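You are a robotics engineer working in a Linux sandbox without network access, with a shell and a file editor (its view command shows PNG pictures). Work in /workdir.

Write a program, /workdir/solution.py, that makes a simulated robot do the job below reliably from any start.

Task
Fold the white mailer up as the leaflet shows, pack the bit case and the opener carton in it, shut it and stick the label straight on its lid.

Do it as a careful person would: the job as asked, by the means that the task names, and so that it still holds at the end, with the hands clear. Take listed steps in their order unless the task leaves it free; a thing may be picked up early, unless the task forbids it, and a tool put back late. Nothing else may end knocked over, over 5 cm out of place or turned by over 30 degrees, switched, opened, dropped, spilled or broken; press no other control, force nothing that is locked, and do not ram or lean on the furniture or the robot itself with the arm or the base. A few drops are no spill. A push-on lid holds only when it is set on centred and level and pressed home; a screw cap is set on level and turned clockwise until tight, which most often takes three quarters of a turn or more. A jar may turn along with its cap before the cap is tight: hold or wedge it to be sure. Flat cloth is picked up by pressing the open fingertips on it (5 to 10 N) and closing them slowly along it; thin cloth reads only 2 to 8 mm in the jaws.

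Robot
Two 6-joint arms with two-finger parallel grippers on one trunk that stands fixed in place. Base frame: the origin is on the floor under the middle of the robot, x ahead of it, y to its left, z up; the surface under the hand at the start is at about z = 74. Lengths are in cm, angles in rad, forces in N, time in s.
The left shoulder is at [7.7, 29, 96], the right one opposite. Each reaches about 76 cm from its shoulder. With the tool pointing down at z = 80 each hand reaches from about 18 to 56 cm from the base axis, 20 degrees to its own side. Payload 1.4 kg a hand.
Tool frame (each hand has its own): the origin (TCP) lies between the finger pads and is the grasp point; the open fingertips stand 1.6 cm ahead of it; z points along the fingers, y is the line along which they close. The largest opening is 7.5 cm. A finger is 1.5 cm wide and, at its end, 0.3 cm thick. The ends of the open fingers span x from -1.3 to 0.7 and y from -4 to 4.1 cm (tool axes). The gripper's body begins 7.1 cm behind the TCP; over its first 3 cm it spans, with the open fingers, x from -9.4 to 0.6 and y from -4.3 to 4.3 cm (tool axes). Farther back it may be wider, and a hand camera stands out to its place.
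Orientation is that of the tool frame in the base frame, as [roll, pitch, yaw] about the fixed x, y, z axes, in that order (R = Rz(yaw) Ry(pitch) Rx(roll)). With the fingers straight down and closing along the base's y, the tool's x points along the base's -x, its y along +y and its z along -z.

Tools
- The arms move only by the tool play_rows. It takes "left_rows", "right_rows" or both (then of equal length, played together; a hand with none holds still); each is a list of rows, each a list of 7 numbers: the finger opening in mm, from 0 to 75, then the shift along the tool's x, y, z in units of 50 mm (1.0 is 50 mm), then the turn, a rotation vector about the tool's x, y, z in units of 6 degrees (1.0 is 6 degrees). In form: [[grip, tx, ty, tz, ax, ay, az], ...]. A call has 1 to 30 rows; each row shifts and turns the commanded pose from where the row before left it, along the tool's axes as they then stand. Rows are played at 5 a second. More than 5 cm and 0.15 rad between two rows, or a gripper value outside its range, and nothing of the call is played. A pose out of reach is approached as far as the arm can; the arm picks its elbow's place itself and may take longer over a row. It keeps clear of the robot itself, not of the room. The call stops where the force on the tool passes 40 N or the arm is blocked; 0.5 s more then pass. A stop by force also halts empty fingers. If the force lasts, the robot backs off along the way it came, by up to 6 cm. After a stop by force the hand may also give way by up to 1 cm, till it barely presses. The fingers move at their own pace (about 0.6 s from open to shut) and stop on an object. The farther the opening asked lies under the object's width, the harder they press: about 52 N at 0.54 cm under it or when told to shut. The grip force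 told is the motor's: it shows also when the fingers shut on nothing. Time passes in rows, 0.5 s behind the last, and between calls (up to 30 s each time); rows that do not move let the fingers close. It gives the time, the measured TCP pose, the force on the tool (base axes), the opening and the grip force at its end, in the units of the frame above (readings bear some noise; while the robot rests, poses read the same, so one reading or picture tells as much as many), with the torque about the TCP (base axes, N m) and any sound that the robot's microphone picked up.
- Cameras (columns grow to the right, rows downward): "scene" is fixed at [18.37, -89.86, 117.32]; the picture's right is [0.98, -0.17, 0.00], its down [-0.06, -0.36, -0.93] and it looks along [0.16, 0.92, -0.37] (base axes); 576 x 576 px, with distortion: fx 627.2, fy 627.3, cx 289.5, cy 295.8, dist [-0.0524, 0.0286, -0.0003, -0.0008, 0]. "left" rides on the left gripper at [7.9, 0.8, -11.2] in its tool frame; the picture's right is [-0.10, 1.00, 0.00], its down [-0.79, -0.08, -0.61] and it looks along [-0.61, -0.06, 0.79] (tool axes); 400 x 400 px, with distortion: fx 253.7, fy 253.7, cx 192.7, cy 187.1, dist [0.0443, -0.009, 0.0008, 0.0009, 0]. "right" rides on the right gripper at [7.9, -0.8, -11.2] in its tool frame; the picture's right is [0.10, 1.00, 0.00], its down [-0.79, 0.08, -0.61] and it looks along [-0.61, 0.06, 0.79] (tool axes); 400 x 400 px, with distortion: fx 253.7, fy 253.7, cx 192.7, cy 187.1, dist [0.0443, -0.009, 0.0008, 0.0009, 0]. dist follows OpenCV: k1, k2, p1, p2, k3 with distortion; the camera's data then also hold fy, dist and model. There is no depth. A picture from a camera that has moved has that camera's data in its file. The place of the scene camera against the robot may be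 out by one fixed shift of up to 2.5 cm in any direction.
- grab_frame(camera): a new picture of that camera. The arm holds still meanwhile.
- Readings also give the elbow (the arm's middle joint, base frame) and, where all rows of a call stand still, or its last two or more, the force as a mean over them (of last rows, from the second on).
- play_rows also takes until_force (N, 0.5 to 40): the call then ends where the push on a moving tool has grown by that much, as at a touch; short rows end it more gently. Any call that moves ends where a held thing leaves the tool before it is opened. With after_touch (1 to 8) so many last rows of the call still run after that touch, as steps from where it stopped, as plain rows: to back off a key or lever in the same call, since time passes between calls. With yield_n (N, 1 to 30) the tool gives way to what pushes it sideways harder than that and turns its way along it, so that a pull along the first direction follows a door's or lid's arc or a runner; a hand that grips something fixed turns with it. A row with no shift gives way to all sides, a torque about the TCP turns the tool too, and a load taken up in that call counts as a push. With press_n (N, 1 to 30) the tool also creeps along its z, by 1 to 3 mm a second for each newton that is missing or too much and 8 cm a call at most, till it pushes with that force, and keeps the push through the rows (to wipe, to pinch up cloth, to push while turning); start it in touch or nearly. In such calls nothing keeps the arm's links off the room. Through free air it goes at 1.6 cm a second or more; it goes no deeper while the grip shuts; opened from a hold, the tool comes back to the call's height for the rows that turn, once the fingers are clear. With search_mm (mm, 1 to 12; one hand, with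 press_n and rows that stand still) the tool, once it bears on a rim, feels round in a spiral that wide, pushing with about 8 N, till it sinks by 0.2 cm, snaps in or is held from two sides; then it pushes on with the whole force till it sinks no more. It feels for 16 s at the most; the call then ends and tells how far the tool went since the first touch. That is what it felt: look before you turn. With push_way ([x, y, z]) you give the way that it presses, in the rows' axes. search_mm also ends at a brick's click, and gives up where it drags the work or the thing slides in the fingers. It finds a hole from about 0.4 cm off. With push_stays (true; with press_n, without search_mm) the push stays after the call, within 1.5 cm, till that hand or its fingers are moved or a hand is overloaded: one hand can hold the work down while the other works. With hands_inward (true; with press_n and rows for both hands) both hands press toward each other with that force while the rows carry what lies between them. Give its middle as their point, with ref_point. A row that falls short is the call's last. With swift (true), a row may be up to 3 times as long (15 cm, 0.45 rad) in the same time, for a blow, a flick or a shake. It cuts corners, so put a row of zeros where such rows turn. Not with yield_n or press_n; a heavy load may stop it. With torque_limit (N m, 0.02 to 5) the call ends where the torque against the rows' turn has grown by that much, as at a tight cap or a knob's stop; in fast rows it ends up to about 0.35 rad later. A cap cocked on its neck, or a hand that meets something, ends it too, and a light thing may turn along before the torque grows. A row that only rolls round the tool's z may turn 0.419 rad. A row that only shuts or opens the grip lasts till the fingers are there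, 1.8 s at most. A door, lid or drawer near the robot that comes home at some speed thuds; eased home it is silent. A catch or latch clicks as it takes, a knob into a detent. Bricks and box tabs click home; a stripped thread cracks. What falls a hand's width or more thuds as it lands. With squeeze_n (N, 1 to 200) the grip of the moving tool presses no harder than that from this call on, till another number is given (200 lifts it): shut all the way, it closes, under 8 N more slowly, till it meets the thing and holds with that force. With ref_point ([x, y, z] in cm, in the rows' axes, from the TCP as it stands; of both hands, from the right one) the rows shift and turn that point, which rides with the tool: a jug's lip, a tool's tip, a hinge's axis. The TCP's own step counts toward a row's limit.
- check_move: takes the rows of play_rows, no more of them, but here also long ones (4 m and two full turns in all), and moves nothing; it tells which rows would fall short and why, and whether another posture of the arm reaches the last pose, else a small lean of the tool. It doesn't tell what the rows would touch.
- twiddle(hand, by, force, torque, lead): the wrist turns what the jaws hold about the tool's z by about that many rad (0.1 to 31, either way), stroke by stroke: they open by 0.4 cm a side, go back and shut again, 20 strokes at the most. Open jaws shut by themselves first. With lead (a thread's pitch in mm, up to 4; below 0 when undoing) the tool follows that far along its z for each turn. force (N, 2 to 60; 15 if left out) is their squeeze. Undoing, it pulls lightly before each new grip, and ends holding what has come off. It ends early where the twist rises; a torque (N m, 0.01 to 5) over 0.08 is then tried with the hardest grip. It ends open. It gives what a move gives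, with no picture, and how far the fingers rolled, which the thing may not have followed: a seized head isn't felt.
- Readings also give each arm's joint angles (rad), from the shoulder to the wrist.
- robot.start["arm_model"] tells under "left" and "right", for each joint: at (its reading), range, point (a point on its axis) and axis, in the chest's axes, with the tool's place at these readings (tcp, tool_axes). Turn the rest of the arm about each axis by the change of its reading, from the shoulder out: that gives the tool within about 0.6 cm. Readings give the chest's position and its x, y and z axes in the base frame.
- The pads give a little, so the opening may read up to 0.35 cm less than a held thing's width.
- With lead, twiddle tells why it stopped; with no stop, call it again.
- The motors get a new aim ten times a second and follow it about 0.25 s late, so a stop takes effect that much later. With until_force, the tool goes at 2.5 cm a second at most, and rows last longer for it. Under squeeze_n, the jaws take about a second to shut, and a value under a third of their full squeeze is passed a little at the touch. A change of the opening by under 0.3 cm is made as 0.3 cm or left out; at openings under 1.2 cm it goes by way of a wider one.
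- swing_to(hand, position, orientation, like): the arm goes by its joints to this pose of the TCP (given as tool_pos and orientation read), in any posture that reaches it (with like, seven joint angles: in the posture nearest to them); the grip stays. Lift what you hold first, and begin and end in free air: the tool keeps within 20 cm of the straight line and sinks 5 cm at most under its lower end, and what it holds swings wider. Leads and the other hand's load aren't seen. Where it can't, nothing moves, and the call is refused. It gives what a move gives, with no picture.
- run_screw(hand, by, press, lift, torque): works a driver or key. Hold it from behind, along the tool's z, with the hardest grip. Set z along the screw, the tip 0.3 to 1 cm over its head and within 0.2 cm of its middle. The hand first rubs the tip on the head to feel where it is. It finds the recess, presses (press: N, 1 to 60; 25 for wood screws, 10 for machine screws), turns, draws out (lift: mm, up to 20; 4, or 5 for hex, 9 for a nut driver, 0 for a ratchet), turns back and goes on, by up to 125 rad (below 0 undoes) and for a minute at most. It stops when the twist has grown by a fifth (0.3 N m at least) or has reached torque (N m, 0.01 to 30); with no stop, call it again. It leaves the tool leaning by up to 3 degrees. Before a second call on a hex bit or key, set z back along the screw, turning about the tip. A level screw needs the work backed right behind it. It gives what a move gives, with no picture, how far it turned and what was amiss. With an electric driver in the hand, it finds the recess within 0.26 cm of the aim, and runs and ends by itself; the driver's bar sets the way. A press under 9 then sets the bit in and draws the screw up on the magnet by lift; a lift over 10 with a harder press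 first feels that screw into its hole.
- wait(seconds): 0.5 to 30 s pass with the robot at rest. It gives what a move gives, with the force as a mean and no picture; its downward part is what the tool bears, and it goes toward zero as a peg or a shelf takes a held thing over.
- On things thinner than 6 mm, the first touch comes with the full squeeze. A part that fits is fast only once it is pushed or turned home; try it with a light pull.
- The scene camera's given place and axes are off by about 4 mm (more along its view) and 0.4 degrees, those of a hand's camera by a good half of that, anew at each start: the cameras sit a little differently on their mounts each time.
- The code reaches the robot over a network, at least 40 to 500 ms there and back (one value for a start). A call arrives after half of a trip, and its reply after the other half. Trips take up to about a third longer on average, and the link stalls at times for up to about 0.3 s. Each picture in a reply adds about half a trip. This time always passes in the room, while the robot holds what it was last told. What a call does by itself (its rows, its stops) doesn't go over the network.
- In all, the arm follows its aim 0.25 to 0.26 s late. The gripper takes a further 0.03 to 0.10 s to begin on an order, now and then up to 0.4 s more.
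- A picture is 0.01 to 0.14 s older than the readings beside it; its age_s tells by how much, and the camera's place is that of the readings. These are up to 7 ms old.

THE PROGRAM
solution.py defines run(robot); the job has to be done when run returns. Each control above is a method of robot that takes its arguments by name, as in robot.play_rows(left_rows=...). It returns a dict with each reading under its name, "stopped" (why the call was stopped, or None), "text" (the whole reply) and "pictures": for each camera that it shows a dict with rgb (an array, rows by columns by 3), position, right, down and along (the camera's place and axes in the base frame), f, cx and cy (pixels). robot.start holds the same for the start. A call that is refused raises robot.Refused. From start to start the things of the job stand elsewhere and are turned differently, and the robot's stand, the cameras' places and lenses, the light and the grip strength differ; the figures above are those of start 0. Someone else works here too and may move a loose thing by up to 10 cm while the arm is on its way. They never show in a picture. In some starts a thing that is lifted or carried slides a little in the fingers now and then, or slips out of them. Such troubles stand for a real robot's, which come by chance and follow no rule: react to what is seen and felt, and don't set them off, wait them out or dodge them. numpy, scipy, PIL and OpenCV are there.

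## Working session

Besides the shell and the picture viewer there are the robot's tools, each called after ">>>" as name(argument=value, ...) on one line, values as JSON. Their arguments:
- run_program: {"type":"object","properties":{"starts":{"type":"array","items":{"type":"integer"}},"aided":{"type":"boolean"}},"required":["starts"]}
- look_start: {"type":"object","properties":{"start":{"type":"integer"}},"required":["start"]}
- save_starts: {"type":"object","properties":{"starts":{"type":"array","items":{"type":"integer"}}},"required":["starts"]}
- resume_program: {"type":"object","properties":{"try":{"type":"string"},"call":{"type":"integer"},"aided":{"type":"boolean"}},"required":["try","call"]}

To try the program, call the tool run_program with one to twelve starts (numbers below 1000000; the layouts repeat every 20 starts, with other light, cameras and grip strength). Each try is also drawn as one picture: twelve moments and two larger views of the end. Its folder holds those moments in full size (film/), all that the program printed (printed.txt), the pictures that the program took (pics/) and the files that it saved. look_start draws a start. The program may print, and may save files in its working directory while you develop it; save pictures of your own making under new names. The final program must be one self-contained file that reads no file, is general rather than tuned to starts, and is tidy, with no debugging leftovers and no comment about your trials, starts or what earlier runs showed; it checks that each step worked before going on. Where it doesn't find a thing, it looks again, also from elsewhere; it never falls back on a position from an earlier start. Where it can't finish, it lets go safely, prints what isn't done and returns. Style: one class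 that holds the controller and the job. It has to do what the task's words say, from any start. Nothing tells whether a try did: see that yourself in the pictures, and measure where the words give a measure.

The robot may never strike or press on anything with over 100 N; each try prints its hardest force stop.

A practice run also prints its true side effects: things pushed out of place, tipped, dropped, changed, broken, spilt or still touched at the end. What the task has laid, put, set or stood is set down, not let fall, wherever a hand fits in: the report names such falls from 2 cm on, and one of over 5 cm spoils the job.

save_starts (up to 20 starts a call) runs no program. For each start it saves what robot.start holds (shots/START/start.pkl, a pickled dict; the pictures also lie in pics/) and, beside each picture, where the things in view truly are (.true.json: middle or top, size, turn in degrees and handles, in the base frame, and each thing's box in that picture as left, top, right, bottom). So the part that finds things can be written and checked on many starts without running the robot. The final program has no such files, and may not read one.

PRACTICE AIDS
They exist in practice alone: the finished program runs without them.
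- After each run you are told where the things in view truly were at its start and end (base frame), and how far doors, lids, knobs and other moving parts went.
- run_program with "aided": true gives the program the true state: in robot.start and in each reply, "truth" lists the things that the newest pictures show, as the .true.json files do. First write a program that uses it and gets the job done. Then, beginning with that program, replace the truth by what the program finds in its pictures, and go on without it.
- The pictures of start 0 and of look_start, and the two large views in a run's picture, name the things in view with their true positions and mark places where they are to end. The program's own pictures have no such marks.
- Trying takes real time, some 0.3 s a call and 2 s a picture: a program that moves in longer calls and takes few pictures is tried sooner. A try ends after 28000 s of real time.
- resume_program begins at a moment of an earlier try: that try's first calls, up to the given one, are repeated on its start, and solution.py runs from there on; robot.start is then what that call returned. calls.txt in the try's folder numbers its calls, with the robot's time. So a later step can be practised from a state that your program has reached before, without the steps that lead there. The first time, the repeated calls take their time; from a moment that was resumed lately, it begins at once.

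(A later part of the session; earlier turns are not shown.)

```bash
cd /workdir && cat dev/dbg.py dev/ed.py dev/dry.py lg.sh build.sh
```

```text
"""development harness: logging, checkpoints, truth for look()"""
import sys,os,re,pickle,inspect,builtins,traceback,time,copy
sys.path.insert(0,'/workdir/dev')
import job
from job import *
np.set_printoptions(suppress=True,precision=1,linewidth=220)
NAME={'front':'front wall','back':'back wall','lid':'lid','tuck':'tuck flap'}
for h in HANDS: NAME.update({f'{h} {a}':f'{h} {b}' for a,b in (('front ear','front ear'),('back ear','back ear'),('wing','lid wing'),('outer','outer wall'),('top','wall top'),('inner','inner wall'))})
SHORT={k:k.replace('left ','L').replace('right ','R').replace('front ear','fe').replace('back ear','be') for k in NAME}
KEYS='prepare clear square back front left right tuck case carton wings shut label'.split()
PLUMB={'expect','look','dump','carry','find','survey','shoot_past_fingers','move','go','both','fly','press','set_grip','pinch','withdraw','play','g','<lambda>','log_call','clamp','wait','shoot','<dictcomp>','<listcomp>'}
_log=open('log.txt','w')
def log(*a): builtins.print(*a,file=_log,flush=True)
class Count:
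    def __init__(s,r): s._r=r; s.n=0; s.start=r.start; s.Refused=r.Refused; s.truth={}; s.fresh=set(); s.upd(r.start); s.clock=0
    def upd(s,r):
        s.clock=r.get('clock',0) or getattr(s,'clock',0); s.fresh=set()
        for t in r.get('truth') or []: k=t['name'].replace('white mailer ',''); s.truth[k]=t; s.fresh.add(k)
    def __getattr__(s,k):
        f=getattr(s._r,k)
        def g(**kw):
            s.n+=1; r=f(**kw); s.upd(r); return r
        return g
def true_frame(T):
    m=T['white mailer']; yaw=wrap(m['yaw']+90,180); est=[(yaw,1/0.3)]
    return vec(*m['centre'][:2],yaw)
class Dbg(MailerJob):
    use_truth=True
    def __init__(s,robot):
        super().__init__(Count(robot)); s.anchor=None; s.trace=[]; s.stage=''; s.nlook=0; s.shots=[]; s.last={}
    @property
    def aided(s): return bool(s.robot.truth)
    def true_box(s):
        T=s.robot.truth; f=true_frame(T); ys=[f[2]]; w=[1.]
        for k in ('front wall','back wall','left outer wall','right outer wall'):
            if k in s.robot.fresh:
                a=T[k]['axis']; ys.append(f[2]+wrap(np.degrees(np.arctan2(a[1],a[0]))-f[2],90)); w.append(1.)
        f[2]=np.average(ys,weights=w); return f
    def mine(s,f):
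        if s.anchor is None: return f
        t,m=s.anchor; return vec(*to_base(m,to_frame(t,(f[0],f[1],TABLE)))[:2],f[2]+m[2]-t[2])
    def true_state(s):
        T=s.robot.truth; st={k:T[v]['now'] for k,v in NAME.items() if v in T}; st.update(zip(('x','y','yaw'),s.mine(s.true_box()))); return st
    def where(s):
        for f in inspect.stack(0)[1:]:
            if f.function not in PLUMB and f.function!='where': return f'{f.function}:{f.lineno}'
    def report(s):
        if not s.aided: return ''
        st=s.true_state(); b=frame_of(st); out=[f"{SHORT[k]}{'' if NAME[k] in s.robot.fresh else '?'} {st[k]:.0f}" for k in NAME if k in st and abs(st[k]-s.last.get(k,0))>1.5]
        for k in NAME:
            if k in st and abs(st[k]-s.last.get(k,0))>1.5: s.last[k]=st[k]
        d=np.r_[to_frame(s.box,(b[0],b[1],TABLE))[:2],b[2]-s.box[2]]; tilt=s.robot.truth['white mailer']['tilt']
        if np.abs((d-s.last.get('box',ORIGIN))*(1,1,0.2)).max()>0.15 or tilt: out.append(f'box{d}'+(f't{tilt}' if tilt else '')); s.last['box']=d
        return '| '+' '.join(out) if out else ''
    def log_call(s,hands,stop=None):
        r=s.reading; t=f"{s.robot.n} [{r['clock']:.0f}] {s.where()}"
        for h in hands:
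            p,R=s.tip(h); a=s.aim(h); t+=f" {h[0].upper()}{p} e{p-a[0]} F{(rot_z(-s.box[2])@r[h+'_contact_force']).round().astype(int)} o{r[h+'_opening']}"
        odd=[l[:130] for l in r['text'].split('\n') if not l.startswith(('left_','right_','chest','clock','stops so far','truth')) and 'joints allow' not in l and 'changed by as much' not in l and l.strip()]
        log(re.sub(r'\[ +','[',re.sub(r'  +',' ',t)),s.report(),*(['!!',stop] if stop else []),*odd)
        s.trace.append(dict(n=s.robot.n,stage=s.stage,where=s.where(),box=s.box.copy(),tips={h:s.tip(h,ORIGIN) for h in HANDS},open={h:s.opening(h) for h in HANDS},state=s.true_state() if s.aided else None,
            things={k:s.robot.truth[k] for k in SIZES if k in s.robot.fresh},reading={k:v for k,v in r.items() if k not in('pictures','truth','text')}))
    def play(s,path,**o):
        stop=super().play(path,**o); s.log_call(list(path[0]),stop); return stop
    def wait(s,t): super().wait(t); s.log_call([])
    def shoot(s,c):
        shot=super().shoot(c); s.shots.append(shot); s.fresh_truth=getattr(s,'fresh_truth',set())|s.robot.fresh; return shot
    def dump(s,tag,**kw):
        slim=[{k:v for k,v in x.items() if k not in('hue','green','light')} for x in s.shots]; s.shots=[]; s.nlook+=1
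        pickle.dump(dict(shots=slim,stage=s.stage,where=s.where(),hues=s.wood_hues,errors=s.errors,truth=s.true_state() if s.aided else None,fresh=s.fresh_truth,things={k:s.robot.truth.get(k) for k in SIZES},anchor=s.anchor,
            tips={h:s.tip(h,ORIGIN) for h in HANDS},open={h:s.opening(h) for h in HANDS},**kw),open(f'{tag}_{s.robot.n:03d}.pkl','wb')); s.fresh_truth=set()
    def survey(s,stations):
        s.shots=[]; cal=job.calibrate
        def spy(*a):
            out=cal(*a); log('misfits',[m['camera'][0] for m,*_ in a[0]],out[2]); return out
        job.calibrate=spy
        try: super().survey(stations)
        finally: job.calibrate=cal; s.dump('survey',box=s.box.copy())
        if s.aided: s.anchor=(s.true_box(),s.box.copy()); log('anchor',s.anchor)
        for h in HANDS: log(h,np.degrees(s.errors[h][:6]),s.errors[h][6:]/ERROR_SPREAD[6:])
    def find(s,hand,name,near=None):
        s.shots=[]
        try:
            f=super().find(hand,name,near)
            if s.aided and name in s.robot.truth:
                t=s.robot.truth[name]; g=s.mine(vec(*t['centre'][:2],t['yaw']+90*(name=='label'))); log('found',name,f,'error',(f-g)[:2].round(2).tolist(),round(wrap(f[2]-g[2],180),1),'pictures',len(s.shots))
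            return f
        finally: s.dump('find',name=name)
    def look(s,doubts=None):
        s.shots=[]; prior=dict(s.folds,x=s.box[0],y=s.box[1],yaw=s.box[2]); fe,mo=job.fit_edges,job.match_outline; q=[]
        def spy(*a):
            out=fe(*a); q.append(f'{(np.abs(out[2])<0.7).sum()}/{len(out[2])}'); return out
        def spy2(*a):
            out=mo(*a); q.append(f'w{out[1]:.2f}'); return out
        job.fit_edges,job.match_outline=spy,spy2
        try: super().look(doubts)
        finally:
            job.fit_edges,job.match_outline=fe,mo; s.dump('look',prior=prior,doubts=doubts,result=dict(s.folds,x=s.box[0],y=s.box[1],yaw=s.box[2]))
            t=f"{s.robot.n} LOOK {s.where()} {s.box} "+' '.join(f'{SHORT[k]}{v:.0f}' for k,v in s.folds.items() if k in SHORT and abs(v-prior[k])>2.5)+' '+' '.join(q)
            if s.aided:
                st=s.true_state(); t+=f' ERR {s.box-frame_of(st)} '+' '.join(f'{SHORT[k]}{s.folds[k]-st[k]:+.0f}' for k in NAME if k in st and abs(s.folds[k]-st[k])>3.5)
            log(re.sub(r'\[ +','[',re.sub(r'  +',' ',t)))
    def attempt(s,name,*actions):
        def wrapped(a):
            def f():
                try: a()
                except (RuntimeError,s.robot.Refused) as e:
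                    log('!!!! FAIL',name,e,[f'{x.name}:{x.lineno}' for x in traceback.extract_tb(e.__traceback__)[1:] if x.name not in PLUMB]); pickle.dump(s.trace,open('trace.pkl','wb'))
                    s.shots=[]; s.shoot('scene'); s.dump('fail'); raise
            return f
        return super().attempt(name,*map(wrapped,actions))
    def steps(s): return [x for x,k in zip(super().steps(),KEYS) if k in s.todo]
    def complete(s,name,*a):
        s.stage=KEYS[[x[0] for x in MailerJob.steps(s)].index(name)]; s.save(s.stage); return super().complete(name,*a)
    def look_flat(s):
        super().look_flat(); s.shots=[]; log('FLAT',s.box,s.report())
    def save(s,name):
        d={k:v for k,v in s.__dict__.items() if k not in('robot','trace','shots','reading')}
        pickle.dump((d,s.robot.n,s.robot.truth),open(f'ck_{name}.pkl','wb')); pickle.dump(s.trace,open('trace.pkl','wb')); log('==',name,'call',s.robot.n)
    def load(s,run,name):
        d,s.robot.n,s.robot.truth=pickle.load(open(f'/workdir/runs/{run}/ck_{name}.pkl','rb')); s.robot.upd(s.robot.start); s.__dict__.update(d)
def run_stages(robot,resume=None,upto='label',cls=Dbg,**attrs):
    j=cls(robot); first=0
    if resume: j.load(*resume); first=KEYS.index(resume[1])
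    j.__dict__.update(attrs); j.todo=KEYS[first:KEYS.index(upto)+1]
    try: j.run(); j.save('end')
    except Exception as e:
        log(traceback.format_exc()[-900:]); print('CRASH',j.stage,repr(e)); pickle.dump(j.trace,open('trace.pkl','wb'))
def sub(f,a,b):
    f='/workdir/'+f; s=open(f).read(); assert s.count(a)==1,(f,a,s.count(a)); open(f,'w').write(s.replace(a,b))
def between(f,a,b,new):
    f='/workdir/'+f; s=open(f).read(); assert s.count(a)==1,(f,a,s.count(a)); i=s.index(a); j=s.index(b,i+1); open(f,'w').write(s[:i]+new+s[j:])
G,V,C,S='src/1_geometry.py','src/2_vision.py','src/3_control.py','src/4_steps.py'
"""dry run: reach and clearance of every row over the 20 layouts"""
import sys; sys.path.insert(0,'/workdir/dev')
import numpy as np, pickle, job, collections
from job import *
import plan
from lay import truth
np.set_printoptions(suppress=True,precision=1,linewidth=200)
EASEL=[((57.5,17),(61.4,-24)),((57.9,15),(62.5,-27)),((69.6,12),(61.4,-28.6)),((72.5,16),(70.4,-28)),((62.9,40),(65,-2.5)),((56.8,17),(69,-23.6)),((68.6,21),(78.6,-19)),((67.5,13),(68,-29)),((59,3),(64.6,-39)),((66,1.4),(69.6,-41)),((62.5,19),(60,-24)),((67,29),(76,-12)),((75,41),(72.5,-1)),((60,13),(63.6,-30)),((59.3,14),(60,-28.6)),((74.6,11),(70,-31)),((61,16),(65.7,-27.5)),((64,21),(60,-22)),((60,16),(64.3,-26)),((75,16),(68,-27))]
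def hull(h,p,R,g): return plan.Hand(h,p+R@TIP-TABLE*EZ,R,int(round(g/15)*15),(0,0,0))
def boxdist(P,frame,half,top):
    Q=(P-[frame[0],frame[1],0])@rot_z(frame[2]); return np.maximum(np.maximum(np.abs(Q[:,0])-half[0],np.abs(Q[:,1])-half[1]),Q[:,2]-top).min()
class Dry(MailerJob):
    def __init__(s,n,every=2):
        st=pickle.load(open(f'/workdir/shots/{n}/start.pkl','rb')); s.T=T=truth(n); s.n=n; s.every=every
        class Rb: start=st
        super().__init__(Rb); m=T['white mailer']; s.true0=vec(*m['centre'][:2],wrap(m['yaw']+90,180))
        s.real={k:vec(*T[k]['centre'][:2],T[k]['yaw']) for k in ITEMS}; l=T['label']; s.lab=vec(*l['centre'][:2],l['yaw']+90)
        s.feeder=vec(*to_base(s.lab,(4.3,0,0))[:2],s.lab[2]); s.worst={}; s.stage=''; s.rows=collections.Counter(); s.calls=0; s.poses=[]; s.busy=None; s.hulls={}; s.time=0
    def read_pose(s,h): return s.commanded[h] if h in s.commanded else super().read_pose(h)
    def note(s,kind,v,info):
        k=(s.stage,kind)
        if v<s.worst.get(k,(99,))[0]: s.worst[k]=(round(float(v),1),s.n,info)
    def play(s,path,**o):
        s.held=frozenset(h for h in s.held if s.grips[h]==0 or s.stage in('back','front')); s.calls+=1; s.time+=0.8
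        import inspect; ln,fn=[(f.lineno,f.function) for f in inspect.stack(0)[1:9] if f.function not in('move','go','both','fly','press','set_grip','pinch','withdraw','carry')][0]
        for i,poses in enumerate(path):
            n=len(list(s.rows_to(poses).values())[0]); s.rows[s.stage]+=n; s.time+=0.2*n
            for h,(p,R) in poses.items():
                q,m=inverse(h,p,R); j=np.argmin(np.minimum(q-JOINT_RANGE[:,0],JOINT_RANGE[:,1]-q)); s.note('reach',np.degrees(m),f'{h[0]}{ln}:{i}/{len(path)}j{j+1}')
                if i==len(path)-1: s.poses.append((s.stage,h,p,R))
            if i%s.every and i!=len(path)-1: continue
            for h in HANDS:
                if h in poses or h not in s.hulls: s.hulls[h]=hull(h,*s.commanded[h],s.grips[h])
            for h in poses:
                a=s.hulls[h]; P=np.vstack(a.P); tag=f'{h[0]}{ln}:{i}/{len(path)}'; W=np.vstack(a.P[:13])
                s.note('plate',np.maximum(W[:,0]-16,W[:,2]-12.5).min()+0.8,tag); s.note('table',np.vstack(a.P[6:])[:,2].min(),tag)
                if s.stage!='label' or h==LEFT: s.note('feeder',boxdist(P,s.feeder,(6.7,6),7.5),tag)
                else: s.note('feeder',boxdist(np.vstack(a.P[6:]),s.feeder,(6,6),7.5),tag)
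                A,B=np.array(EASEL[s.n],float); t=(B-A)/np.linalg.norm(B-A); u=(P[:,:2]-A)@t; d=(P[:,:2]-A)@[t[1],-t[0]]+0.3*P[:,2]
                s.note('easel',np.maximum(np.maximum(d,np.maximum(-u,u-np.linalg.norm(B-A))),P[:,2]-30).min(),tag)
                if s.swung and s.boxcheck and s.stage not in('prepare','clear','square'):
                    T,S=placed_panels(dict(s.folds,x=s.box[0],y=s.box[1],yaw=s.box[2])); X=np.einsum('nij,nj->ni',T[RIM_PANEL],RIM_POINTS)+S[RIM_PANEL]-TABLE*EZ
                    dd=a.dist(X[X[:,2]>0.4] if (X[:,2]>0.4).any() else X[:1]-99); s.note(f'box{h[0]}{ln}',dd[0],tag+dd[1])
                if s.carried and h==LEFT and s.stage!='clear':
                    nm,ax=s.carried; p,R=s.commanded[h]; C=(SIZES[nm]*list(itertools.product(np.linspace(-.5,.5,7),(-.5,.5),(0,1)))-0.7*EZ)@ax@R.T+p+R@TIP-TABLE*EZ; Q=to_frame(s.box,C+TABLE*EZ)
                    d=np.maximum(np.abs(np.maximum(np.abs(Q[:,0])-5.4,np.abs(Q[:,1])-9)),Q[:,2]-6.5).min(); s.note('load',d,tag)
                for k,f in s.real.items():
                    if k!=s.busy and not(fn=='pick' and k==s.last): s.note('item',boxdist(P,f,SIZES[k]/2,1.9),tag)
            P=np.vstack(s.hulls[RIGHT].P); Q=np.vstack(s.hulls[LEFT].P)
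            if P[:,1].max()>Q[:,1].min()-3: s.note('hands',s.hulls[LEFT].dist(P[P[:,1]>Q[:,1].min()-3])[0],f'{ln}:{i}/{len(path)}')
        s.swung=False
    swung=False; boxcheck=len(sys.argv)>3
    def swing(s,*a,**k): s.swung=True; return super().swing(*a,**k)
    def holds(s,h,*a,**k): return h in s.held and s.grips[h]==0
    held=frozenset()
    def set_grip(s,g,*hands,**k):
        s.held=s.held|set(hands) if g==0 else s.held-set(hands); super().set_grip(g,*hands,**k)
    def raise_lid(s): s.held=s.held|{LEFT}; super().raise_lid()
    def raise_front_wall(s): s.held=s.held|{RIGHT}; super().raise_front_wall()
    def expect(s,*a): pass
    def opening(s,h): return 4.8
    def wait(s,t): s.time+=t
    def look(s,*a,**k): pass
    def look_flat(s): s.withdraw(*HANDS)
    def develop(s,*a): pass
    def find_blank(s,*a): s.box=s.true0.copy()
    def survey(s,stations):
        frame = vec(np.clip(s.box[0], 30, 36), np.clip(s.box[1], -8, 8), 0)
        for st in stations: s.both(lambda hand: s.swing(hand, sided(hand, *st), frame),grip=75, step=4, free=True, frame=frame)
    def shoot(s,c): return s
    def pick(s,name,*a):
        s.busy=None; return super().pick(name,*a)
    def pinch(s,h,what,*a,**k):
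        if what[4:] in ITEMS: s.busy=what[4:]
        super().pinch(h,what,*a,**k)
    def set_down(s,frame,level):
        name=s.carried[0]; super().set_down(frame,level); s.busy=None; s.packed=frame
        if level: s.real.pop(name)
        else: s.real[name]=frame.copy()
def _spot(s,name): s.last=name; return (s.lab if name=='label' else s.real[name] if name in s.real else s.packed).copy(),0
job.spot=_spot
LIMIT=dict(reach=10,plate=1.5,table=1,feeder=2,easel=2,item=1,hands=1.5)
def run(starts,upto=None,cls=Dry,every=2,quiet=False):
    W=collections.defaultdict(list)
    for n in starts:
        d=cls(n,every)
        for name,(_,f,_) in zip('prepare clear square back front left right tuck case carton wings shut label'.split(),d.steps()):
            d.stage=name; f()
            if name==upto: break
        for k,v in d.worst.items(): W[k].append(v)
    if not quiet:
        print('time',round(d.time),'calls',d.calls,dict(d.rows))
        for k,v in W.items():
            bad=sorted(x for x in v if x[0]<LIMIT.get(k[1],1.5))
            if bad: print(k,len(bad),*[f'{a}@{b}[{c}]' for a,b,c in bad[:5]])
    return d,W
if __name__=='__main__':
    run(eval(sys.argv[1]),sys.argv[2] if len(sys.argv)>2 else None)
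#!/bin/bash
# lg.sh RUN START FROM [TO]
sed -n "/^== $3 /,/^== ${4:-zzz} /p" /workdir/runs/$1_start$2/log.txt | grep -v '^misfits\|^$' | sed 's/\. / /g; s/\.\]/]/g; s/-0 /0 /g; s/-0\]/0]/g; s/ e\[0 0 0 *\]//g' | cut -c1-${W:-200}
#!/bin/bash
cd /workdir; cat src/[0-9]_*.py > dev/job.py
```

```bash
cd /workdir && cat solution.py; ls runs | tail -8; ./lg.sh 104 8 shut label; echo; ./lg.sh 104 1 shut label | head -24
```

```text
import sys; sys.path.insert(0,'/workdir/dev')
from dbg import *
class J(Dbg):
    def raise_lid(self):
        def under(x, y, z):
            return by_finger((vec(x, y, z), tool(22, 0, -68)), 1, 75)
        self.go(LEFT, (vec(17, 15, 8), self.aim(LEFT)[1]), under(15.5, 16, 5), under(15.5, 15, 1.5), grip=75, free=True)
        hold = vec(-3, -5.5, 0.65), tool(78, 41)
        self.press(RIGHT, [shifted(hold, z=5.5), hold], 22, grip=50)
        self.go(LEFT, under(15.5, 15, 0.3), under(17, 10.3, 0.3), step=0.7)
        self.shoot(LEFT)
        for angle in (3,6,9,12,18,24,30):
            self.go(LEFT, lid_lift(angle), step=2); self.shoot(LEFT); log(self.report())
        self.dump('x'); raise ValueError
def run(robot): run_stages(robot,resume=('104_start5','back'),cls=J)
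103_start19
103_start2
103_start8
104_start1
104_start2
104_start5
104_start8
105_start5
== shut call 413
414 [814] lower_lid:1573 L[5.6 1.2 14.8] F[1 -2 -1] o0.0 R[1.3 -5.2 19.6] e[-0.2 0 0.3] F[-4 -1 -1] o0.0 | box[-0.1  0   0.4]
415 [817] lower_lid:1577 R[-1.5 -1.1 15.5] e[0.2 0.1 0.2] F[6 3 3] o0.0 | lid 34 tuck 60
416 [819] lower_lid:1579 L[1.5 1.2 13.2] e[0.4 0 0.1] F[3 -1 0] o0.0 
417 [821] lower_lid:1580 L[0.3 1.1 12.3] e[0.5 -0.1 0.2] F[4 1 1] o0.0 R[-2.9 -1.2 14.1] F[4 2 0] o0.0 | lid 44
418 [826] lower_lid:1584 R[-4.2 -1.2 9.6] e[-0.5 0 -0.1] F[-5 -3 0] o0.0 | tuck 110
419 [827] lower_lid:1587 L[0 1 11.7] e[0.7 -0.2 0.3] F[4 0 2] o0.0 R[-4.4 -1.2 8.9] e[-0.6 0 -0.2] F[-2 0 2] o0.0 | lid 49
420 [828] lower_lid:1587 L[-0.4 1.1 11.1] e[0.8 -0.1 0.4] F[1 0 3] o0.0 R[-4.7 -1.3 8.2] e[-0.6 -0.1 -0.3] F[-1 0 3] o0.0 | lid 54 tuck 108
421 [830] lower_lid:1587 L[-0.7 1 10.7] e[0.8 -0.2 0.5] F[3 1 3] o0.0 R[-4.9 -1.4 7.6] e[-0.6 -0.2 -0.3] F[-2 0 2] o0.0 | lid 58 tuck 105
422 [831] lower_lid:1587 L[-0.7 0.9 10.3] e[1.1 -0.3 0.6] F[2 1 5] o0.0 R[-5.1 -1.3 7.4] e[-0.5 -0.1 -0.2] F[-1 -1 2] o0.0 | lid 60
423 [834] lower_lid:1588 R[-7.7 -8.1 11.9] e[0.3 -0.1 -0.1] F[2 2 -1] o0.0 
424 [837] lower_lid:1589 L[-2.1 1.9 6.5] e[0.2 0.7 -0.5] F[-1 0 11] o0.0 | lid 92 tuck 87
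425 [844] lower_lid:1590 
426 [848] lower_lid:1591 L[1.1 1.3 12.9] e[0.1 0.1 -0.1] F[-3 0 0] o0.0 
427 [850] shut:1597 L[-0.9 21.1 15.1] e[0.1 0.1 0.1] F[3 0 0] o7.45 R[-0.9 -21 15 ] e[0.1 0 0 ] F[-4 -1 -2] o7.51 
430 LOOK shut:1598 [39.4 10.1 8.3] w0.06 272/346 ERR [0.1 -0.1 -0.3] Lwing-7 Rwing-4
== label call 430

== shut call 391
392 [584] lower_lid:1573 L[6 1.1 14.7] e[0 -0.1 -0.1] F[5 -1 0] o0.0 R[2 -5.2 19.7] e[-0.2 0 0.1] F[-6 -2 -1] o0.0 | box[ 0.1 -0.3  0.2]
393 [587] lower_lid:1577 R[-1.7 -0.9 15.4] e[0.1 0.3 0.1] F[3 2 2] o0.0 | lid 35 tuck 69
394 [589] lower_lid:1579 L[1.7 1.1 13.3] e[0.5 -0.1 0.2] F[5 -1 1] o0.0 | lid 37 tuck 62
395 [591] lower_lid:1580 L[0.4 1.1 12.4] e[0.6 -0.1 0.3] F[4 0 0] o0.0 R[-2.9 -1 14.1] e[0 0.2 -0.1] F[5 2 0] o0.0 | back 90 lid 44
396 [595] lower_lid:1584 R[-4.1 -1 9.7] e[-0.4 0.2 -0.1] F[-6 -3 3] o0.0 | tuck 109
397 [596] lower_lid:1587 L[0 1.1 11.7] e[0.8 -0.1 0.4] F[3 0 2] o0.0 R[-4.3 -1.1 9 ] e[-0.4 0.1 -0.1] F[-1 1 2] o0.0 | lid 49
398 [597] lower_lid:1587 L[-0.4 1 11.2] e[0.7 -0.2 0.4] F[3 1 1] o0.0 R[-4.7 -1.2 8.3] e[-0.7 0 -0.1] F[-1 -1 2] o0.0 | lid 54 tuck 105
399 [598] lower_lid:1587 L[-0.7 1 10.7] e[0.8 -0.2 0.5] F[2 1 2] o0.0 R[-4.9 -1.2 7.7] e[-0.6 0 -0.2] F[-2 -1 3] o0.0 | lid 58 tuck 103
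400 [598] lower_lid:1587 L[-0.4 0.8 10.4] e[1.3 -0.4 0.7] F[2 2 5] o0.0 R[-5.1 -1.1 7.5] e[-0.5 0.1 -0.1] F[-2 -1 2] o0.0 
401 [601] lower_lid:1588 R[-7.7 -7.9 12 ] e[0.3 0.1 0 ] F[3 2 -2] o0.0 | lid 62 tuck 63
402 [604] lower_lid:1589 L[-1.4 1.3 7 ] e[1 0.1 0 ] F[0 -1 12] o0.0 | lid 85 tuck 42
403 [610] lower_lid:1590 | tuck 39
404 [614] lower_lid:1591 L[1.1 1.3 13 ] e[0.1 0.1 0 ] F[-3 0 0] o0.0 | lid 52 tuck 50
405 [616] shut:1597 L[-0.9 21 15 ] e[0.1 0 0 ] F[3 0 0] o7.49 R[-1 -20.8 15.1] e[0 0.2 0.1] F[-2 0 -1] o7.5 
408 LOOK shut:1598 [37.4 10.1 9.5] lid53 tuck92 w0.05 214/266 ERR [-0.1 0.2 -0.1] tuck+42 Lwing-8 Rwing-5
!!!! FAIL shut the lid the lid does not stay shut ['shut:1599']
410 [617] back_out:954 L[-1 21 15] e[-0.1 0 0 ] F[3 1 0] o7.49 
411 [619] back_out:959 L[-2 23.9 21.2] e[0 0.1 -0.1] F[1 0 -1] o7.49 
412 [620] back_out:954 R[-0.9 -20.7 15.2] e[0.1 0 0.1] F[-3 -1 -1] o7.5 
413 [621] review:1704 L[-1 20.8 15.3] e[0 -0.2 0.3] F[0 0 2] o7.49 R[-0.9 -20.9 15 ] e[0.1 0.1 0 ] F[-4 0 -1] o7.5 
416 LOOK review:1705 [37.5 10 9.4] tuck95 w0.05 198/262 ERR [0 0.1 -0.3] tuck+45 Lwing-8 Rwing-5
417 [625] lower_lid:1573 L[0.7 1.4 13.2] e[0 0.2 0 ] F[4 -1 0] o0.0 R[-3.9 -5.4 13.8] e[-0.1 -0.2 -0.1] F[-3 -2 0] o0.0 | box[ 0  -0.1  0.3]
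418 [626] lower_lid:1583 L[-0.2 1.3 11.9] e[-0.1 0.1 -0.1] F[4 -1 0] o0.0 
```

```bash
cd /workdir && ./lg.sh 104 5 back front | head -40; ./lg.sh 104 1 back front | head -48
```

```text
== back call 86
87 [108] look_flat:1018 L[-1 20.9 14.9] e[0 -0.1 -0.1] F[2 -1 0] o7.5 R[-1.1 -20.9 15 ] e[-0.1 0.1 0 ] F[3 0 2] o7.45 
FLAT [30.6 -0.3 -1.6] 
91 [112] lift_wing:1193 L[18.4 12 1.9] e[0 -0.1 0.1] F[0 1 2] o4.51 
92 [114] lift_wing:1195 R[15.3 2 2 ] e[-0.2 0 -0.1] F[-5 -2 2] o0.0 
93 [116] lift_wing:1195 R[15.6 1.9 0.3] e[0.1 -0.1 0.1] F[-2 -1 2] o0.0 
94 [117] lift_wing:1195 R[15.4 1.8 -0.2] e[-0.1 -0.2 -0.5] F[-1 -1 19] o0.0 
95 [118] lift_wing:1197 L[18.4 12.1 0.3] e[-0.1 0 0.5] F[-4 2 16] o4.51 
96 [121] lift_wing:1199 L[18.4 10.9 0.3] e[0 2 -0.1] F[-4 10 7] o4.51 
97 [124] lift_wing:1200 L[18.4 9.7 3.8] e[0 2.1 -0.5] F[4 5 0] o4.56 | Lwing 39
98 [125] lift_wing:1203 L[18.3 12.9 5.2] e[-0.1 0.1 -0.3] F[4 -2 -1] o4.51 | Lwing 14
99 [127] lift_wing:1208 R[13.7 2 5.5] e[0.2 0 -0.1] F[4 2 -2] o0.0 
100 [130] raise_lid:1216 L[15.9 13.8 4.8] e[-0.1 0.1 -0.2] F[-2 1 2] o7.5 
101 [133] raise_lid:1219 R[-3.1 -5.5 2.3] e[-0.1 0 0.2] F[0 0 3] o5.02 
102 [134] raise_lid:1219 R[-2.9 -5.4 0.5] e[0.1 0.1 0.2] F[-2 -3 9] o5.0 
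103 [136] raise_lid:1219 R[-3 -5.8 0.2] e[0 -0.3 -0.2] F[-3 -4 19] o5.0 
104 [138] raise_lid:1220 L[17.4 9.1 3.7] e[-0.1 0.1 -0.1] F[-3 1 3] o7.5 | Lwing 16
105 [144] raise_lid:1221 L[0.3 6.4 12 ] e[0 -0.1 -0.1] F[4 -1 -1] o7.5 | back 3 box[ 0.4 -0.1 -2.2]
106 [146] raise_lid:1223 L[1.7 6.5 12.2] e[0.1 0 -0.1] F[-3 0 0] o5.0 
107 [147] raise_lid:1223 L[3 6.5 12.3] e[0.1 0 -0.1] F[-3 1 0] o2.5 
108 [148] raise_lid:1223 L[4.2 6.5 12.5] e[0.1 0 -0.1] F[-4 1 0] o0.0 
!!!! FAIL fold the back wall the left hand missed the lid ['fold_back_wall:1259', 'raise_lid:1224']
110 [149] back_out:954 L[4.2 6.5 12.4] e[0 0 -0.1] F[1 0 1] o0.0 
111 [150] back_out:959 L[3.6 11.5 17.2] e[0 0.1 -0.2] F[0 1 -1] o0.0 
112 [152] back_out:954 R[-2.8 -5.5 0.5] e[0.1 0.3 0.2] F[0 -1 3] o5.02 
113 [154] back_out:959 R[-3.8 -10.3 14.8] e[0.1 -0.1 -0.2] F[0 1 -2] o5.02 | box[ 0.4 -0.1 -2.2]t2
114 [156] review:1704 L[-0.8 20.8 15 ] e[0.2 -0.2 0 ] F[3 -1 0] o7.5 R[-1 -20.8 15.1] e[0 0.2 0.1] F[-1 0 0] o7.5 | box[ 0.4 -0.1 -2.2]t2
117 LOOK review:1705 [31.2 -0.4 -3.8] Lwing41 w0.02 411/510 ERR [0.2 -0.1 0 ] Lwing+25
118 [158] look_flat:1018 L[-1.1 21.1 15 ] e[-0.1 0.1 0 ] F[-3 0 -1] o7.5 R[-1.1 -21 15.1] e[-0.1 0 0.1] F[2 0 0] o7.5 | box[-0.2  0.1  0 ]t2
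FLAT [31.2 -0.4 -3.9] | box[-0.2  0   0.1]t2
122 [162] lift_wing:1193 L[18.4 12 1.8] e[-0.1 0 0.1] F[0 0 3] o4.51 | Lwing 40 box[-0.2  0   0.1]t2
123 [165] lift_wing:1195 R[15.5 1.7 2.1] e[0 -0.3 0 ] F[-5 -3 2] o0.0 | box[-0.2  0   0.1]t2
124 [166] lift_wing:1195 R[15.5 2 0.3] e[0 0 0.1] F[-2 -1 2] o0.0 | box[-0.2  0   0.1]t3
125 [167] lift_wing:1195 R[15.4 1.8 -0.2] e[-0.1 -0.2 -0.5] F[-3 -4 21] o0.0 | box[-0.2  0   0.1]t3
126 [169] lift_wing:1197 L[18.5 12 0.3] e[0 0 0.5] F[-6 3 13] o4.49 | Lwing 12 box[-0.2  0   0.1]t3
127 [171] lift_wing:1199 L[18.5 10.3 0.4] e[0 1.4 0 ] F[-4 8 5] o4.54 | Lwing 30 box[-0.2  0   0.1]t3
128 [174] lift_wing:1200 L[18.3 8 3.9] e[-0.1 0.4 -0.4] F[-1 1 -3] o4.51 | Lwing 67 box[-0.2  0   0.1]t3
129 [175] lift_wing:1203 L[18.2 12.7 5.3] e[-0.2 0 -0.3] F[7 -1 -2] o4.51 | Lwing 38 box[-0.2  0   0.1]t3
130 [176] lift_wing:1206 L[18.4 12.3 1.7] e[0 0.1 0 ] F[0 1 2] o4.51 | box[-0.2  0   0.1]t3
131 [177] lift_wing:1197 L[18.5 12.1 0.3] e[0 0.1 0.5] F[-4 2 13] o4.51 | Lwing 10 box[-0.2  0   0.1]t3
== back call 115
116 [135] look_flat:1018 L[-1.1 20.9 14.9] e[-0.1 -0.1 -0.1] F[-1 -1 -1] o7.5 R[-1 -20.9 14.8] e[0 0.1 -0.2] F[1 1 -1] o7.49 | box[ 0  0 0]
FLAT [30.8  0.1 -3 ] 
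120 [139] lift_wing:1193 L[18.7 12.1 2.1] e[0.2 0.1 0.4] F[0 0 2] o4.5 
121 [142] lift_wing:1195 R[15.1 1.7 2.3] e[-0.4 -0.3 0.2] F[-4 -3 0] o0.0 
122 [143] lift_wing:1195 R[15.5 2.1 0.4] e[0 0.1 0.2] F[-5 -4 4] o0.0 
123 [144] lift_wing:1195 R[15.4 1.9 -0.1] e[-0.1 -0.1 -0.4] F[-2 -4 20] o0.0 
124 [146] lift_wing:1197 L[18.3 12.1 0.3] e[-0.1 0 0.4] F[-1 0 10] o4.5 
125 [148] lift_wing:1199 L[18.3 10.9 0.2] e[-0.1 2 -0.1] F[-2 7 3] o4.54 
126 [151] lift_wing:1200 L[18.3 9.6 3.8] e[-0.1 2.1 -0.5] F[0 6 0] o4.54 | Lwing 41
127 [152] lift_wing:1203 L[18.2 12.6 5.2] e[-0.2 -0.1 -0.3] F[5 -2 0] o4.5 | Lwing 15
128 [154] lift_wing:1208 R[13.8 2.2 5.3] e[0.3 0.2 -0.3] F[6 2 -3] o0.0 
129 [157] raise_lid:1216 L[15.8 13.8 4.9] e[-0.2 0.1 -0.1] F[-3 1 3] o7.5 
130 [160] raise_lid:1219 R[-3.2 -5.5 2.2] e[-0.2 0 0 ] F[0 -1 3] o5.01 
131 [161] raise_lid:1219 R[-2.8 -5.1 0.6] e[0.2 0.4 0.3] F[-3 -4 8] o5.01 | box[ 0.2  0.3 -0.1]
132 [163] raise_lid:1219 R[-2.9 -5.5 0.4] e[0.1 0 -0.2] F[2 3 7] o4.99 
133 [164] raise_lid:1219 R[-3.1 -5.8 0.2] e[-0.1 -0.3 -0.3] F[2 3 12] o4.99 
134 [166] raise_lid:1220 L[17.4 9 3.7] e[-0.1 0 0 ] F[-3 1 2] o7.5 | Lwing 20
135 [172] raise_lid:1221 L[1 6.4 12.2] e[0.7 -0.1 0 ] F[5 0 0] o7.5 | back 97 lid 6 Lwing 17 box[ 0.8 -0.3 -4.5]t1
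136 [173] raise_lid:1223 L[2.2 6.4 12.4] e[0.6 -0.1 0.1] F[-3 2 0] o5.01 | lid 4 box[ 0.6 -0.2 -3 ]
137 [174] raise_lid:1223 L[3.4 6.4 12.5] e[0.5 -0.1 0.1] F[-3 1 0] o2.53 
138 [176] raise_lid:1223 L[4.6 6.5 12.7] e[0.5 0 0.1] F[-2 2 1] o0.22 | back 95 Lwing 6 box[ 0.4  0  -1.6]
139 [177] raise_lid:1225 L[4.4 6.6 12.6] e[0.7 0.1 0.1] F[3 1 8] o0.22 | lid 6
140 [180] raise_lid:1226 R[-4.8 -11.4 8.1] e[0.2 0.1 -0.1] F[0 3 -2] o5.01 
141 [181] drag_blank:1241 R[-1.1 -20.8 15 ] e[-0.1 0.2 0 ] F[-2 0 -1] o7.5 
142 [183] drag_blank:1245 L[2.8 6 12.7] e[-0.9 -0.5 0.1] F[-5 1 3] o0.22 | back 78 lid 16 Lfe 2 Louter 2 box[-3.9 -1.2 -1.6]t2
143 [184] drag_blank:1248 R[-1 -21.1 15.2] e[0 -0.1 0.2] F[-4 0 -1] o7.5 | box[0.6 0.5 1.4]t2
146 LOOK drag_blank:1249 [39.4 3.4 10.9] back79 lid16 w0.03 209/315 ERR [0.2 0.2 0.4] 
147 [188] fold_back_wall:1265 L[-3.8 6.4 8.7] e[0 -0.1 0.1] F[0 0 6] o0.22 | back 134 lid 4 Louter 0 box[0  -0.3 -1.1]
150 LOOK fold_back_wall:1267 [39.6 3 9.8] w0.03 306/349 ERR [0.1 -0.2 0.1] 
151 [192] fold_back_wall:1270 R[4.5 -2.6 6.9] e[0.1 -0.1 0.2] F[-1 0 0] o0.0 | Lwing 5 box[-0.1  0.2  0.3]
152 [194] fold_back_wall:1271 R[1.5 -2.7 3.4] e[-0.2 -0.2 -0.4] F[-2 -2 13] o0.0 | back 139 lid -2 Lbe -5 Rbe -5
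153 [196] fold_back_wall:1272 L[-4.5 6.6 7.7] e[0.3 0.1 0.7] F[-17 17 13] o0.22 R[0.7 -3.1 2 ] e[-0.2 -0.6 -0.6] F[8 -2 31] o0.0 | back 146 lid -8 Lbe -19 Rbe -19 box[ 0.1  0  -0.8]
154 [198] fold_back_wall:1274 | back 153 lid -16 Lbe -40 Rbe -40
155 [200] fold_back_wall:1275 L[-2.4 6.7 8.5] e[-0.3 0.2 -0.3] F[-1 -1 -4] o0.22 | back 160 lid -53 Lbe -67 Lwing 3 Rbe -67 box[-0.1 0  -0.1]
156 [204] fold_back_wall:1276 | lid -55 Lbe -73 Rbe -73
157 [206] fold_back_wall:1277 L[-4.5 6.6 7.3] e[-0.5 0.1 -0.5] F[-5 3 7] o0.22 | back 163 lid -38 Lbe -78 Rbe -78
158 [208] fold_back_wall:1278 L[-2.6 6.7 9.2] e[-0.6 0.2 -0.7] F[-1 -1 -1] o0.22 R[1.1 -2.9 2.9] e[-0.6 -0.4 -0.9] F[7 3 1] o0.0 | back 150 Lbe -49 Rbe -49
159 [210] fold_back_wall:1280 R[3.1 -13.9 13.8] e[0.1 0.1 -0.2] F[2 0 -1] o0.0 | lid -36 Lbe -47 Rbe -47
160 [212] fold_back_wall:1281 L[6.2 6.6 12.2] e[-0.4 0.1 -0.1] F[-5 0 4] o0.22 | back 106 Lbe -42 Rbe -42 box[ 0.3 -0.3 -0.2]
161 [213] fold_back_wall:1282 L[6.4 6.6 12.2] e[-0.2 0.1 -0.1] F[3 -1 0] o4.98 | back 95 lid -29 Lwing 11
162 [215] fold_back_wall:1284 R[-1 -20.7 15.1] e[0 0.3 0.1] F[5 0 0] o7.5 
165 LOOK fold_back_wall:1285 [40 2.7 9.6] lid-27 w0.02 395/431 ERR [0 -0.1 -0.1] 
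== front call 165
```

```bash
cd /workdir && grep -h -i "body\|leant" runs/10[2-4]_start*/log.txt | sed 's/\. / /g' | cut -c1-330 | head -20; grep -il "forearm" runs/*/*.txt runs/*/*.json 2>/dev/null | tail; ls runs/104_start1 | head -30
```

```text
8 [8] survey:936 L[-7 14 16.7] e[0 0 0.] F[-2 0 0] o7.5 R[6.5 -14.9 16.3] e[0 0 0.] F[2 1 1] o7.5  !! out of reach right hand out of reach, approached as far as the arm can: row 12 (row 12: the arm would meet the robot's body; short by 0.7 cm an
47 [64] look_flat:905 L[1.2 24.1 14.9] e[0 0 0.] F[3 2 -1] o7.5 R[1.9 -19.4 16.6] e[0 0 0.] F[1 0 1] o7.5  !! out of reach right hand out of reach, approached as far as the arm can: row 14 (row 14: the arm would meet the robot's body; short by 0.4 cm an
93 [113] survey:936 L[-7.7 20.2 20.2] e[0 0 0.] F[2 1 1] o7.5 R[-4.4 -20.7 20.3] e[0 0 0.] F[-1 1 2] o7.44  !! out of reach right hand out of reach, approached as far as the arm can: row 12 (row 12: the arm would meet the robot's body; short by 0.8 cm an
96 [114] survey:936 L[-7.7 20.2 20.1] e[0 0 0.] F[1 2 2] o7.5 R[-2 -19 19.4] e[0 0 0.] F[1 -1 1] o7.44  !! out of reach left hand out of reach, approached as far as the arm can: row 1 (row 1: the arm would meet the robot's body; short by 3.2 cm and 0
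99 [115] survey:936 L[-7.7 20.2 20.1] e[0 0 0.] F[2 1 2] o7.5 R[-0.8 -18.3 18.7] e[0 0 0.] F[1 -1 1] o7.44  !! out of reach left hand out of reach, approached as far as the arm can: row 1 (row 1: the arm would meet the robot's body; short by 1.9 cm and 0
102 [116] survey:936 L[-7.7 20.3 20.1] e[0 0 0.] F[2 1 1] o7.5 R[0.6 -16.7 17.8] e[0 0 0.] F[-1 0 -2] o7.44  !! out of reach left hand out of reach, approached as far as the arm can: row 1 (row 1: the arm would meet the robot's body; short by 2.9 cm and 0
105 [117] survey:936 L[-7.7 20.2 20.1] e[0 0 0.] F[2 0 1] o7.5 R[-0 -16 17.1] e[0 0 0.] F[-1 1 2] o7.44  !! out of reach left hand out of reach, approached as far as the arm can: row 1 (row 1: the arm would meet the robot's body; short by 1.3 cm and 0
120 [147] raise_lid:1099 R[-3.3 -5.7 0.5] e[0 0 0.] F[0 1 6] o4.99  !! out of reach right hand out of reach, approached as far as the arm can: row 3 (row 3: the arm would meet the robot's body; short by 0.7 cm and 
85 [152] survey:936 L[-8.5 19.6 20.5] e[0 0 0.] F[2 1 2] o7.45 R[-6.4 -21.1 20.1] e[0 0 0.] F[0 -1 2] o7.51  !! out of reach left hand out of reach, approached as far as the arm can: row 12 (row 12: the arm would meet the robot's body; short by 1.0 cm and right hand out of reach, approached as far as the arm can: row 12 (row 12:
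8 [8] survey:939 L[-7 14.1 16.7] e[0 0 0.] F[2 -2 2] o7.5 R[6.5 -14.7 16.4] e[0 0 0.] F[2 2 1] o7.5  !! out of reach right hand out of reach, approached as far as the arm can: row 12 (row 12: the arm would meet the robot's body; short by 0.6 cm an
47 [66] look_flat:908 L[1.1 24.1 15 ] e[0 0 0.] F[-4 -1 -2] o7.5 R[1.9 -19.4 16.5] e[0 0 0.] F[1 0 -1] o7.5  !! out of reach right hand out of reach, approached as far as the arm can: row 14 (row 14: the arm would meet the robot's body; short by 0.5 cm an
101 [125] survey:939 L[-8.6 20.5 20.2] e[0 0 0.] F[2 1 1] o7.49 R[-6.7 -20.9 20 ] e[0 0 0.] F[2 -1 2] o7.49  !! out of reach right hand out of reach, approached as far as the arm can: row 12 (row 12: the arm would meet the robot's body; short by 0.5 cm an
138 [188] raise_lid:1106 L[3.6 6.4 12.5] e[0.8 -0.1 0 ] F[-3 0 0] o2.53 | box[ 0.9 -0.3 -5.1] the right forearm leant on something, up to 5 N
168 [233] fold_front_wall:1155 R[-9.6 -5.4 6.6] e[0 0 0.] F[0 0 2] o7.5  !! out of reach right hand out of reach, approached as far as the arm can: row 12 (row 12: the arm would meet the robot's body; short by 1.0 cm an
79 [143] survey:939 L[-9.1 19.7 20.3] e[0 0 0.] F[0 -1 1] o7.48 R[-6.2 -21.5 20 ] e[0 0 0.] F[0 -1 1] o7.51  !! out of reach left hand out of reach, approached as far as the arm can: row 12 (row 12: the arm would meet the robot's body; short by 0.6 cm and
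141 [272] fold_front_wall:1155 R[-9.6 -5.9 6.9] e[0 0 0.] F[0 0 2] o7.45  !! out of reach right hand out of reach, approached as far as the arm can: row 12 (row 12: the arm would meet the robot's body; short by 1.6 cm an
11 [9] prepare:1657 L[-7.1 14 16.7] e[0 0 0.] F[3 0 2] o7.5 R[6.5 -14.8 16.4] e[0 0 0.] F[1 2 1] o7.5  !! out of reach right hand out of reach, approached as far as the arm can: row 12 (row 12: the arm would meet the robot's body; short by 0.7 cm an
55 [66] look_flat:1018 L[0.8 24 14.8] e[0 0 0.] F[4 1 0] o7.5 R[1.5 -19.7 17.4] e[0 0 0.] F[-1 2 2] o7.5  !! out of reach right hand out of reach, approached as far as the arm can: row 14 (row 14: the arm would meet the robot's body; short by 0.6 cm an
101 [116] square_blank:1661 L[-8.9 20.6 20 ] e[0 0 0.] F[2 1 2] o7.5 R[-6.5 -20.9 20.1] e[0 0 0.] F[1 0 2] o7.49  !! out of reach right hand out of reach, approached as far as the arm can: row 12 (row 12: the arm would meet the robot's body; short by 0.5 cm an
11 [10] prepare:1657 L[-2.6 15.2 17 ] e[0 0 0.] F[2 -3 1] o7.5 R[-4.1 -15.5 16.6] e[0 0 0.] F[2 0 1] o7.5  !! out of reach right hand out of reach, approached as far as the arm can: row 13 (row 13: the arm would meet the robot's body; short by 0.7 cm an
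runs/099_start12/log.txt
runs/103_start1/log.txt
runs/104_start8/log.txt
calls.txt
ck_back.pkl
ck_carton.pkl
ck_case.pkl
ck_clear.pkl
ck_end.pkl
ck_front.pkl
ck_left.pkl
ck_prepare.pkl
ck_right.pkl
ck_shut.pkl
ck_square.pkl
ck_tuck.pkl
ck_wings.pkl
fail_033.pkl
fail_409.pkl
fail_432.pkl
fail_455.pkl
fail_479.pkl
film
film.png
find_023.pkl
find_027.pkl
find_029.pkl
find_041.pkl
find_043.pkl
find_045.pkl
find_330.pkl
find_348.pkl
log.txt
```

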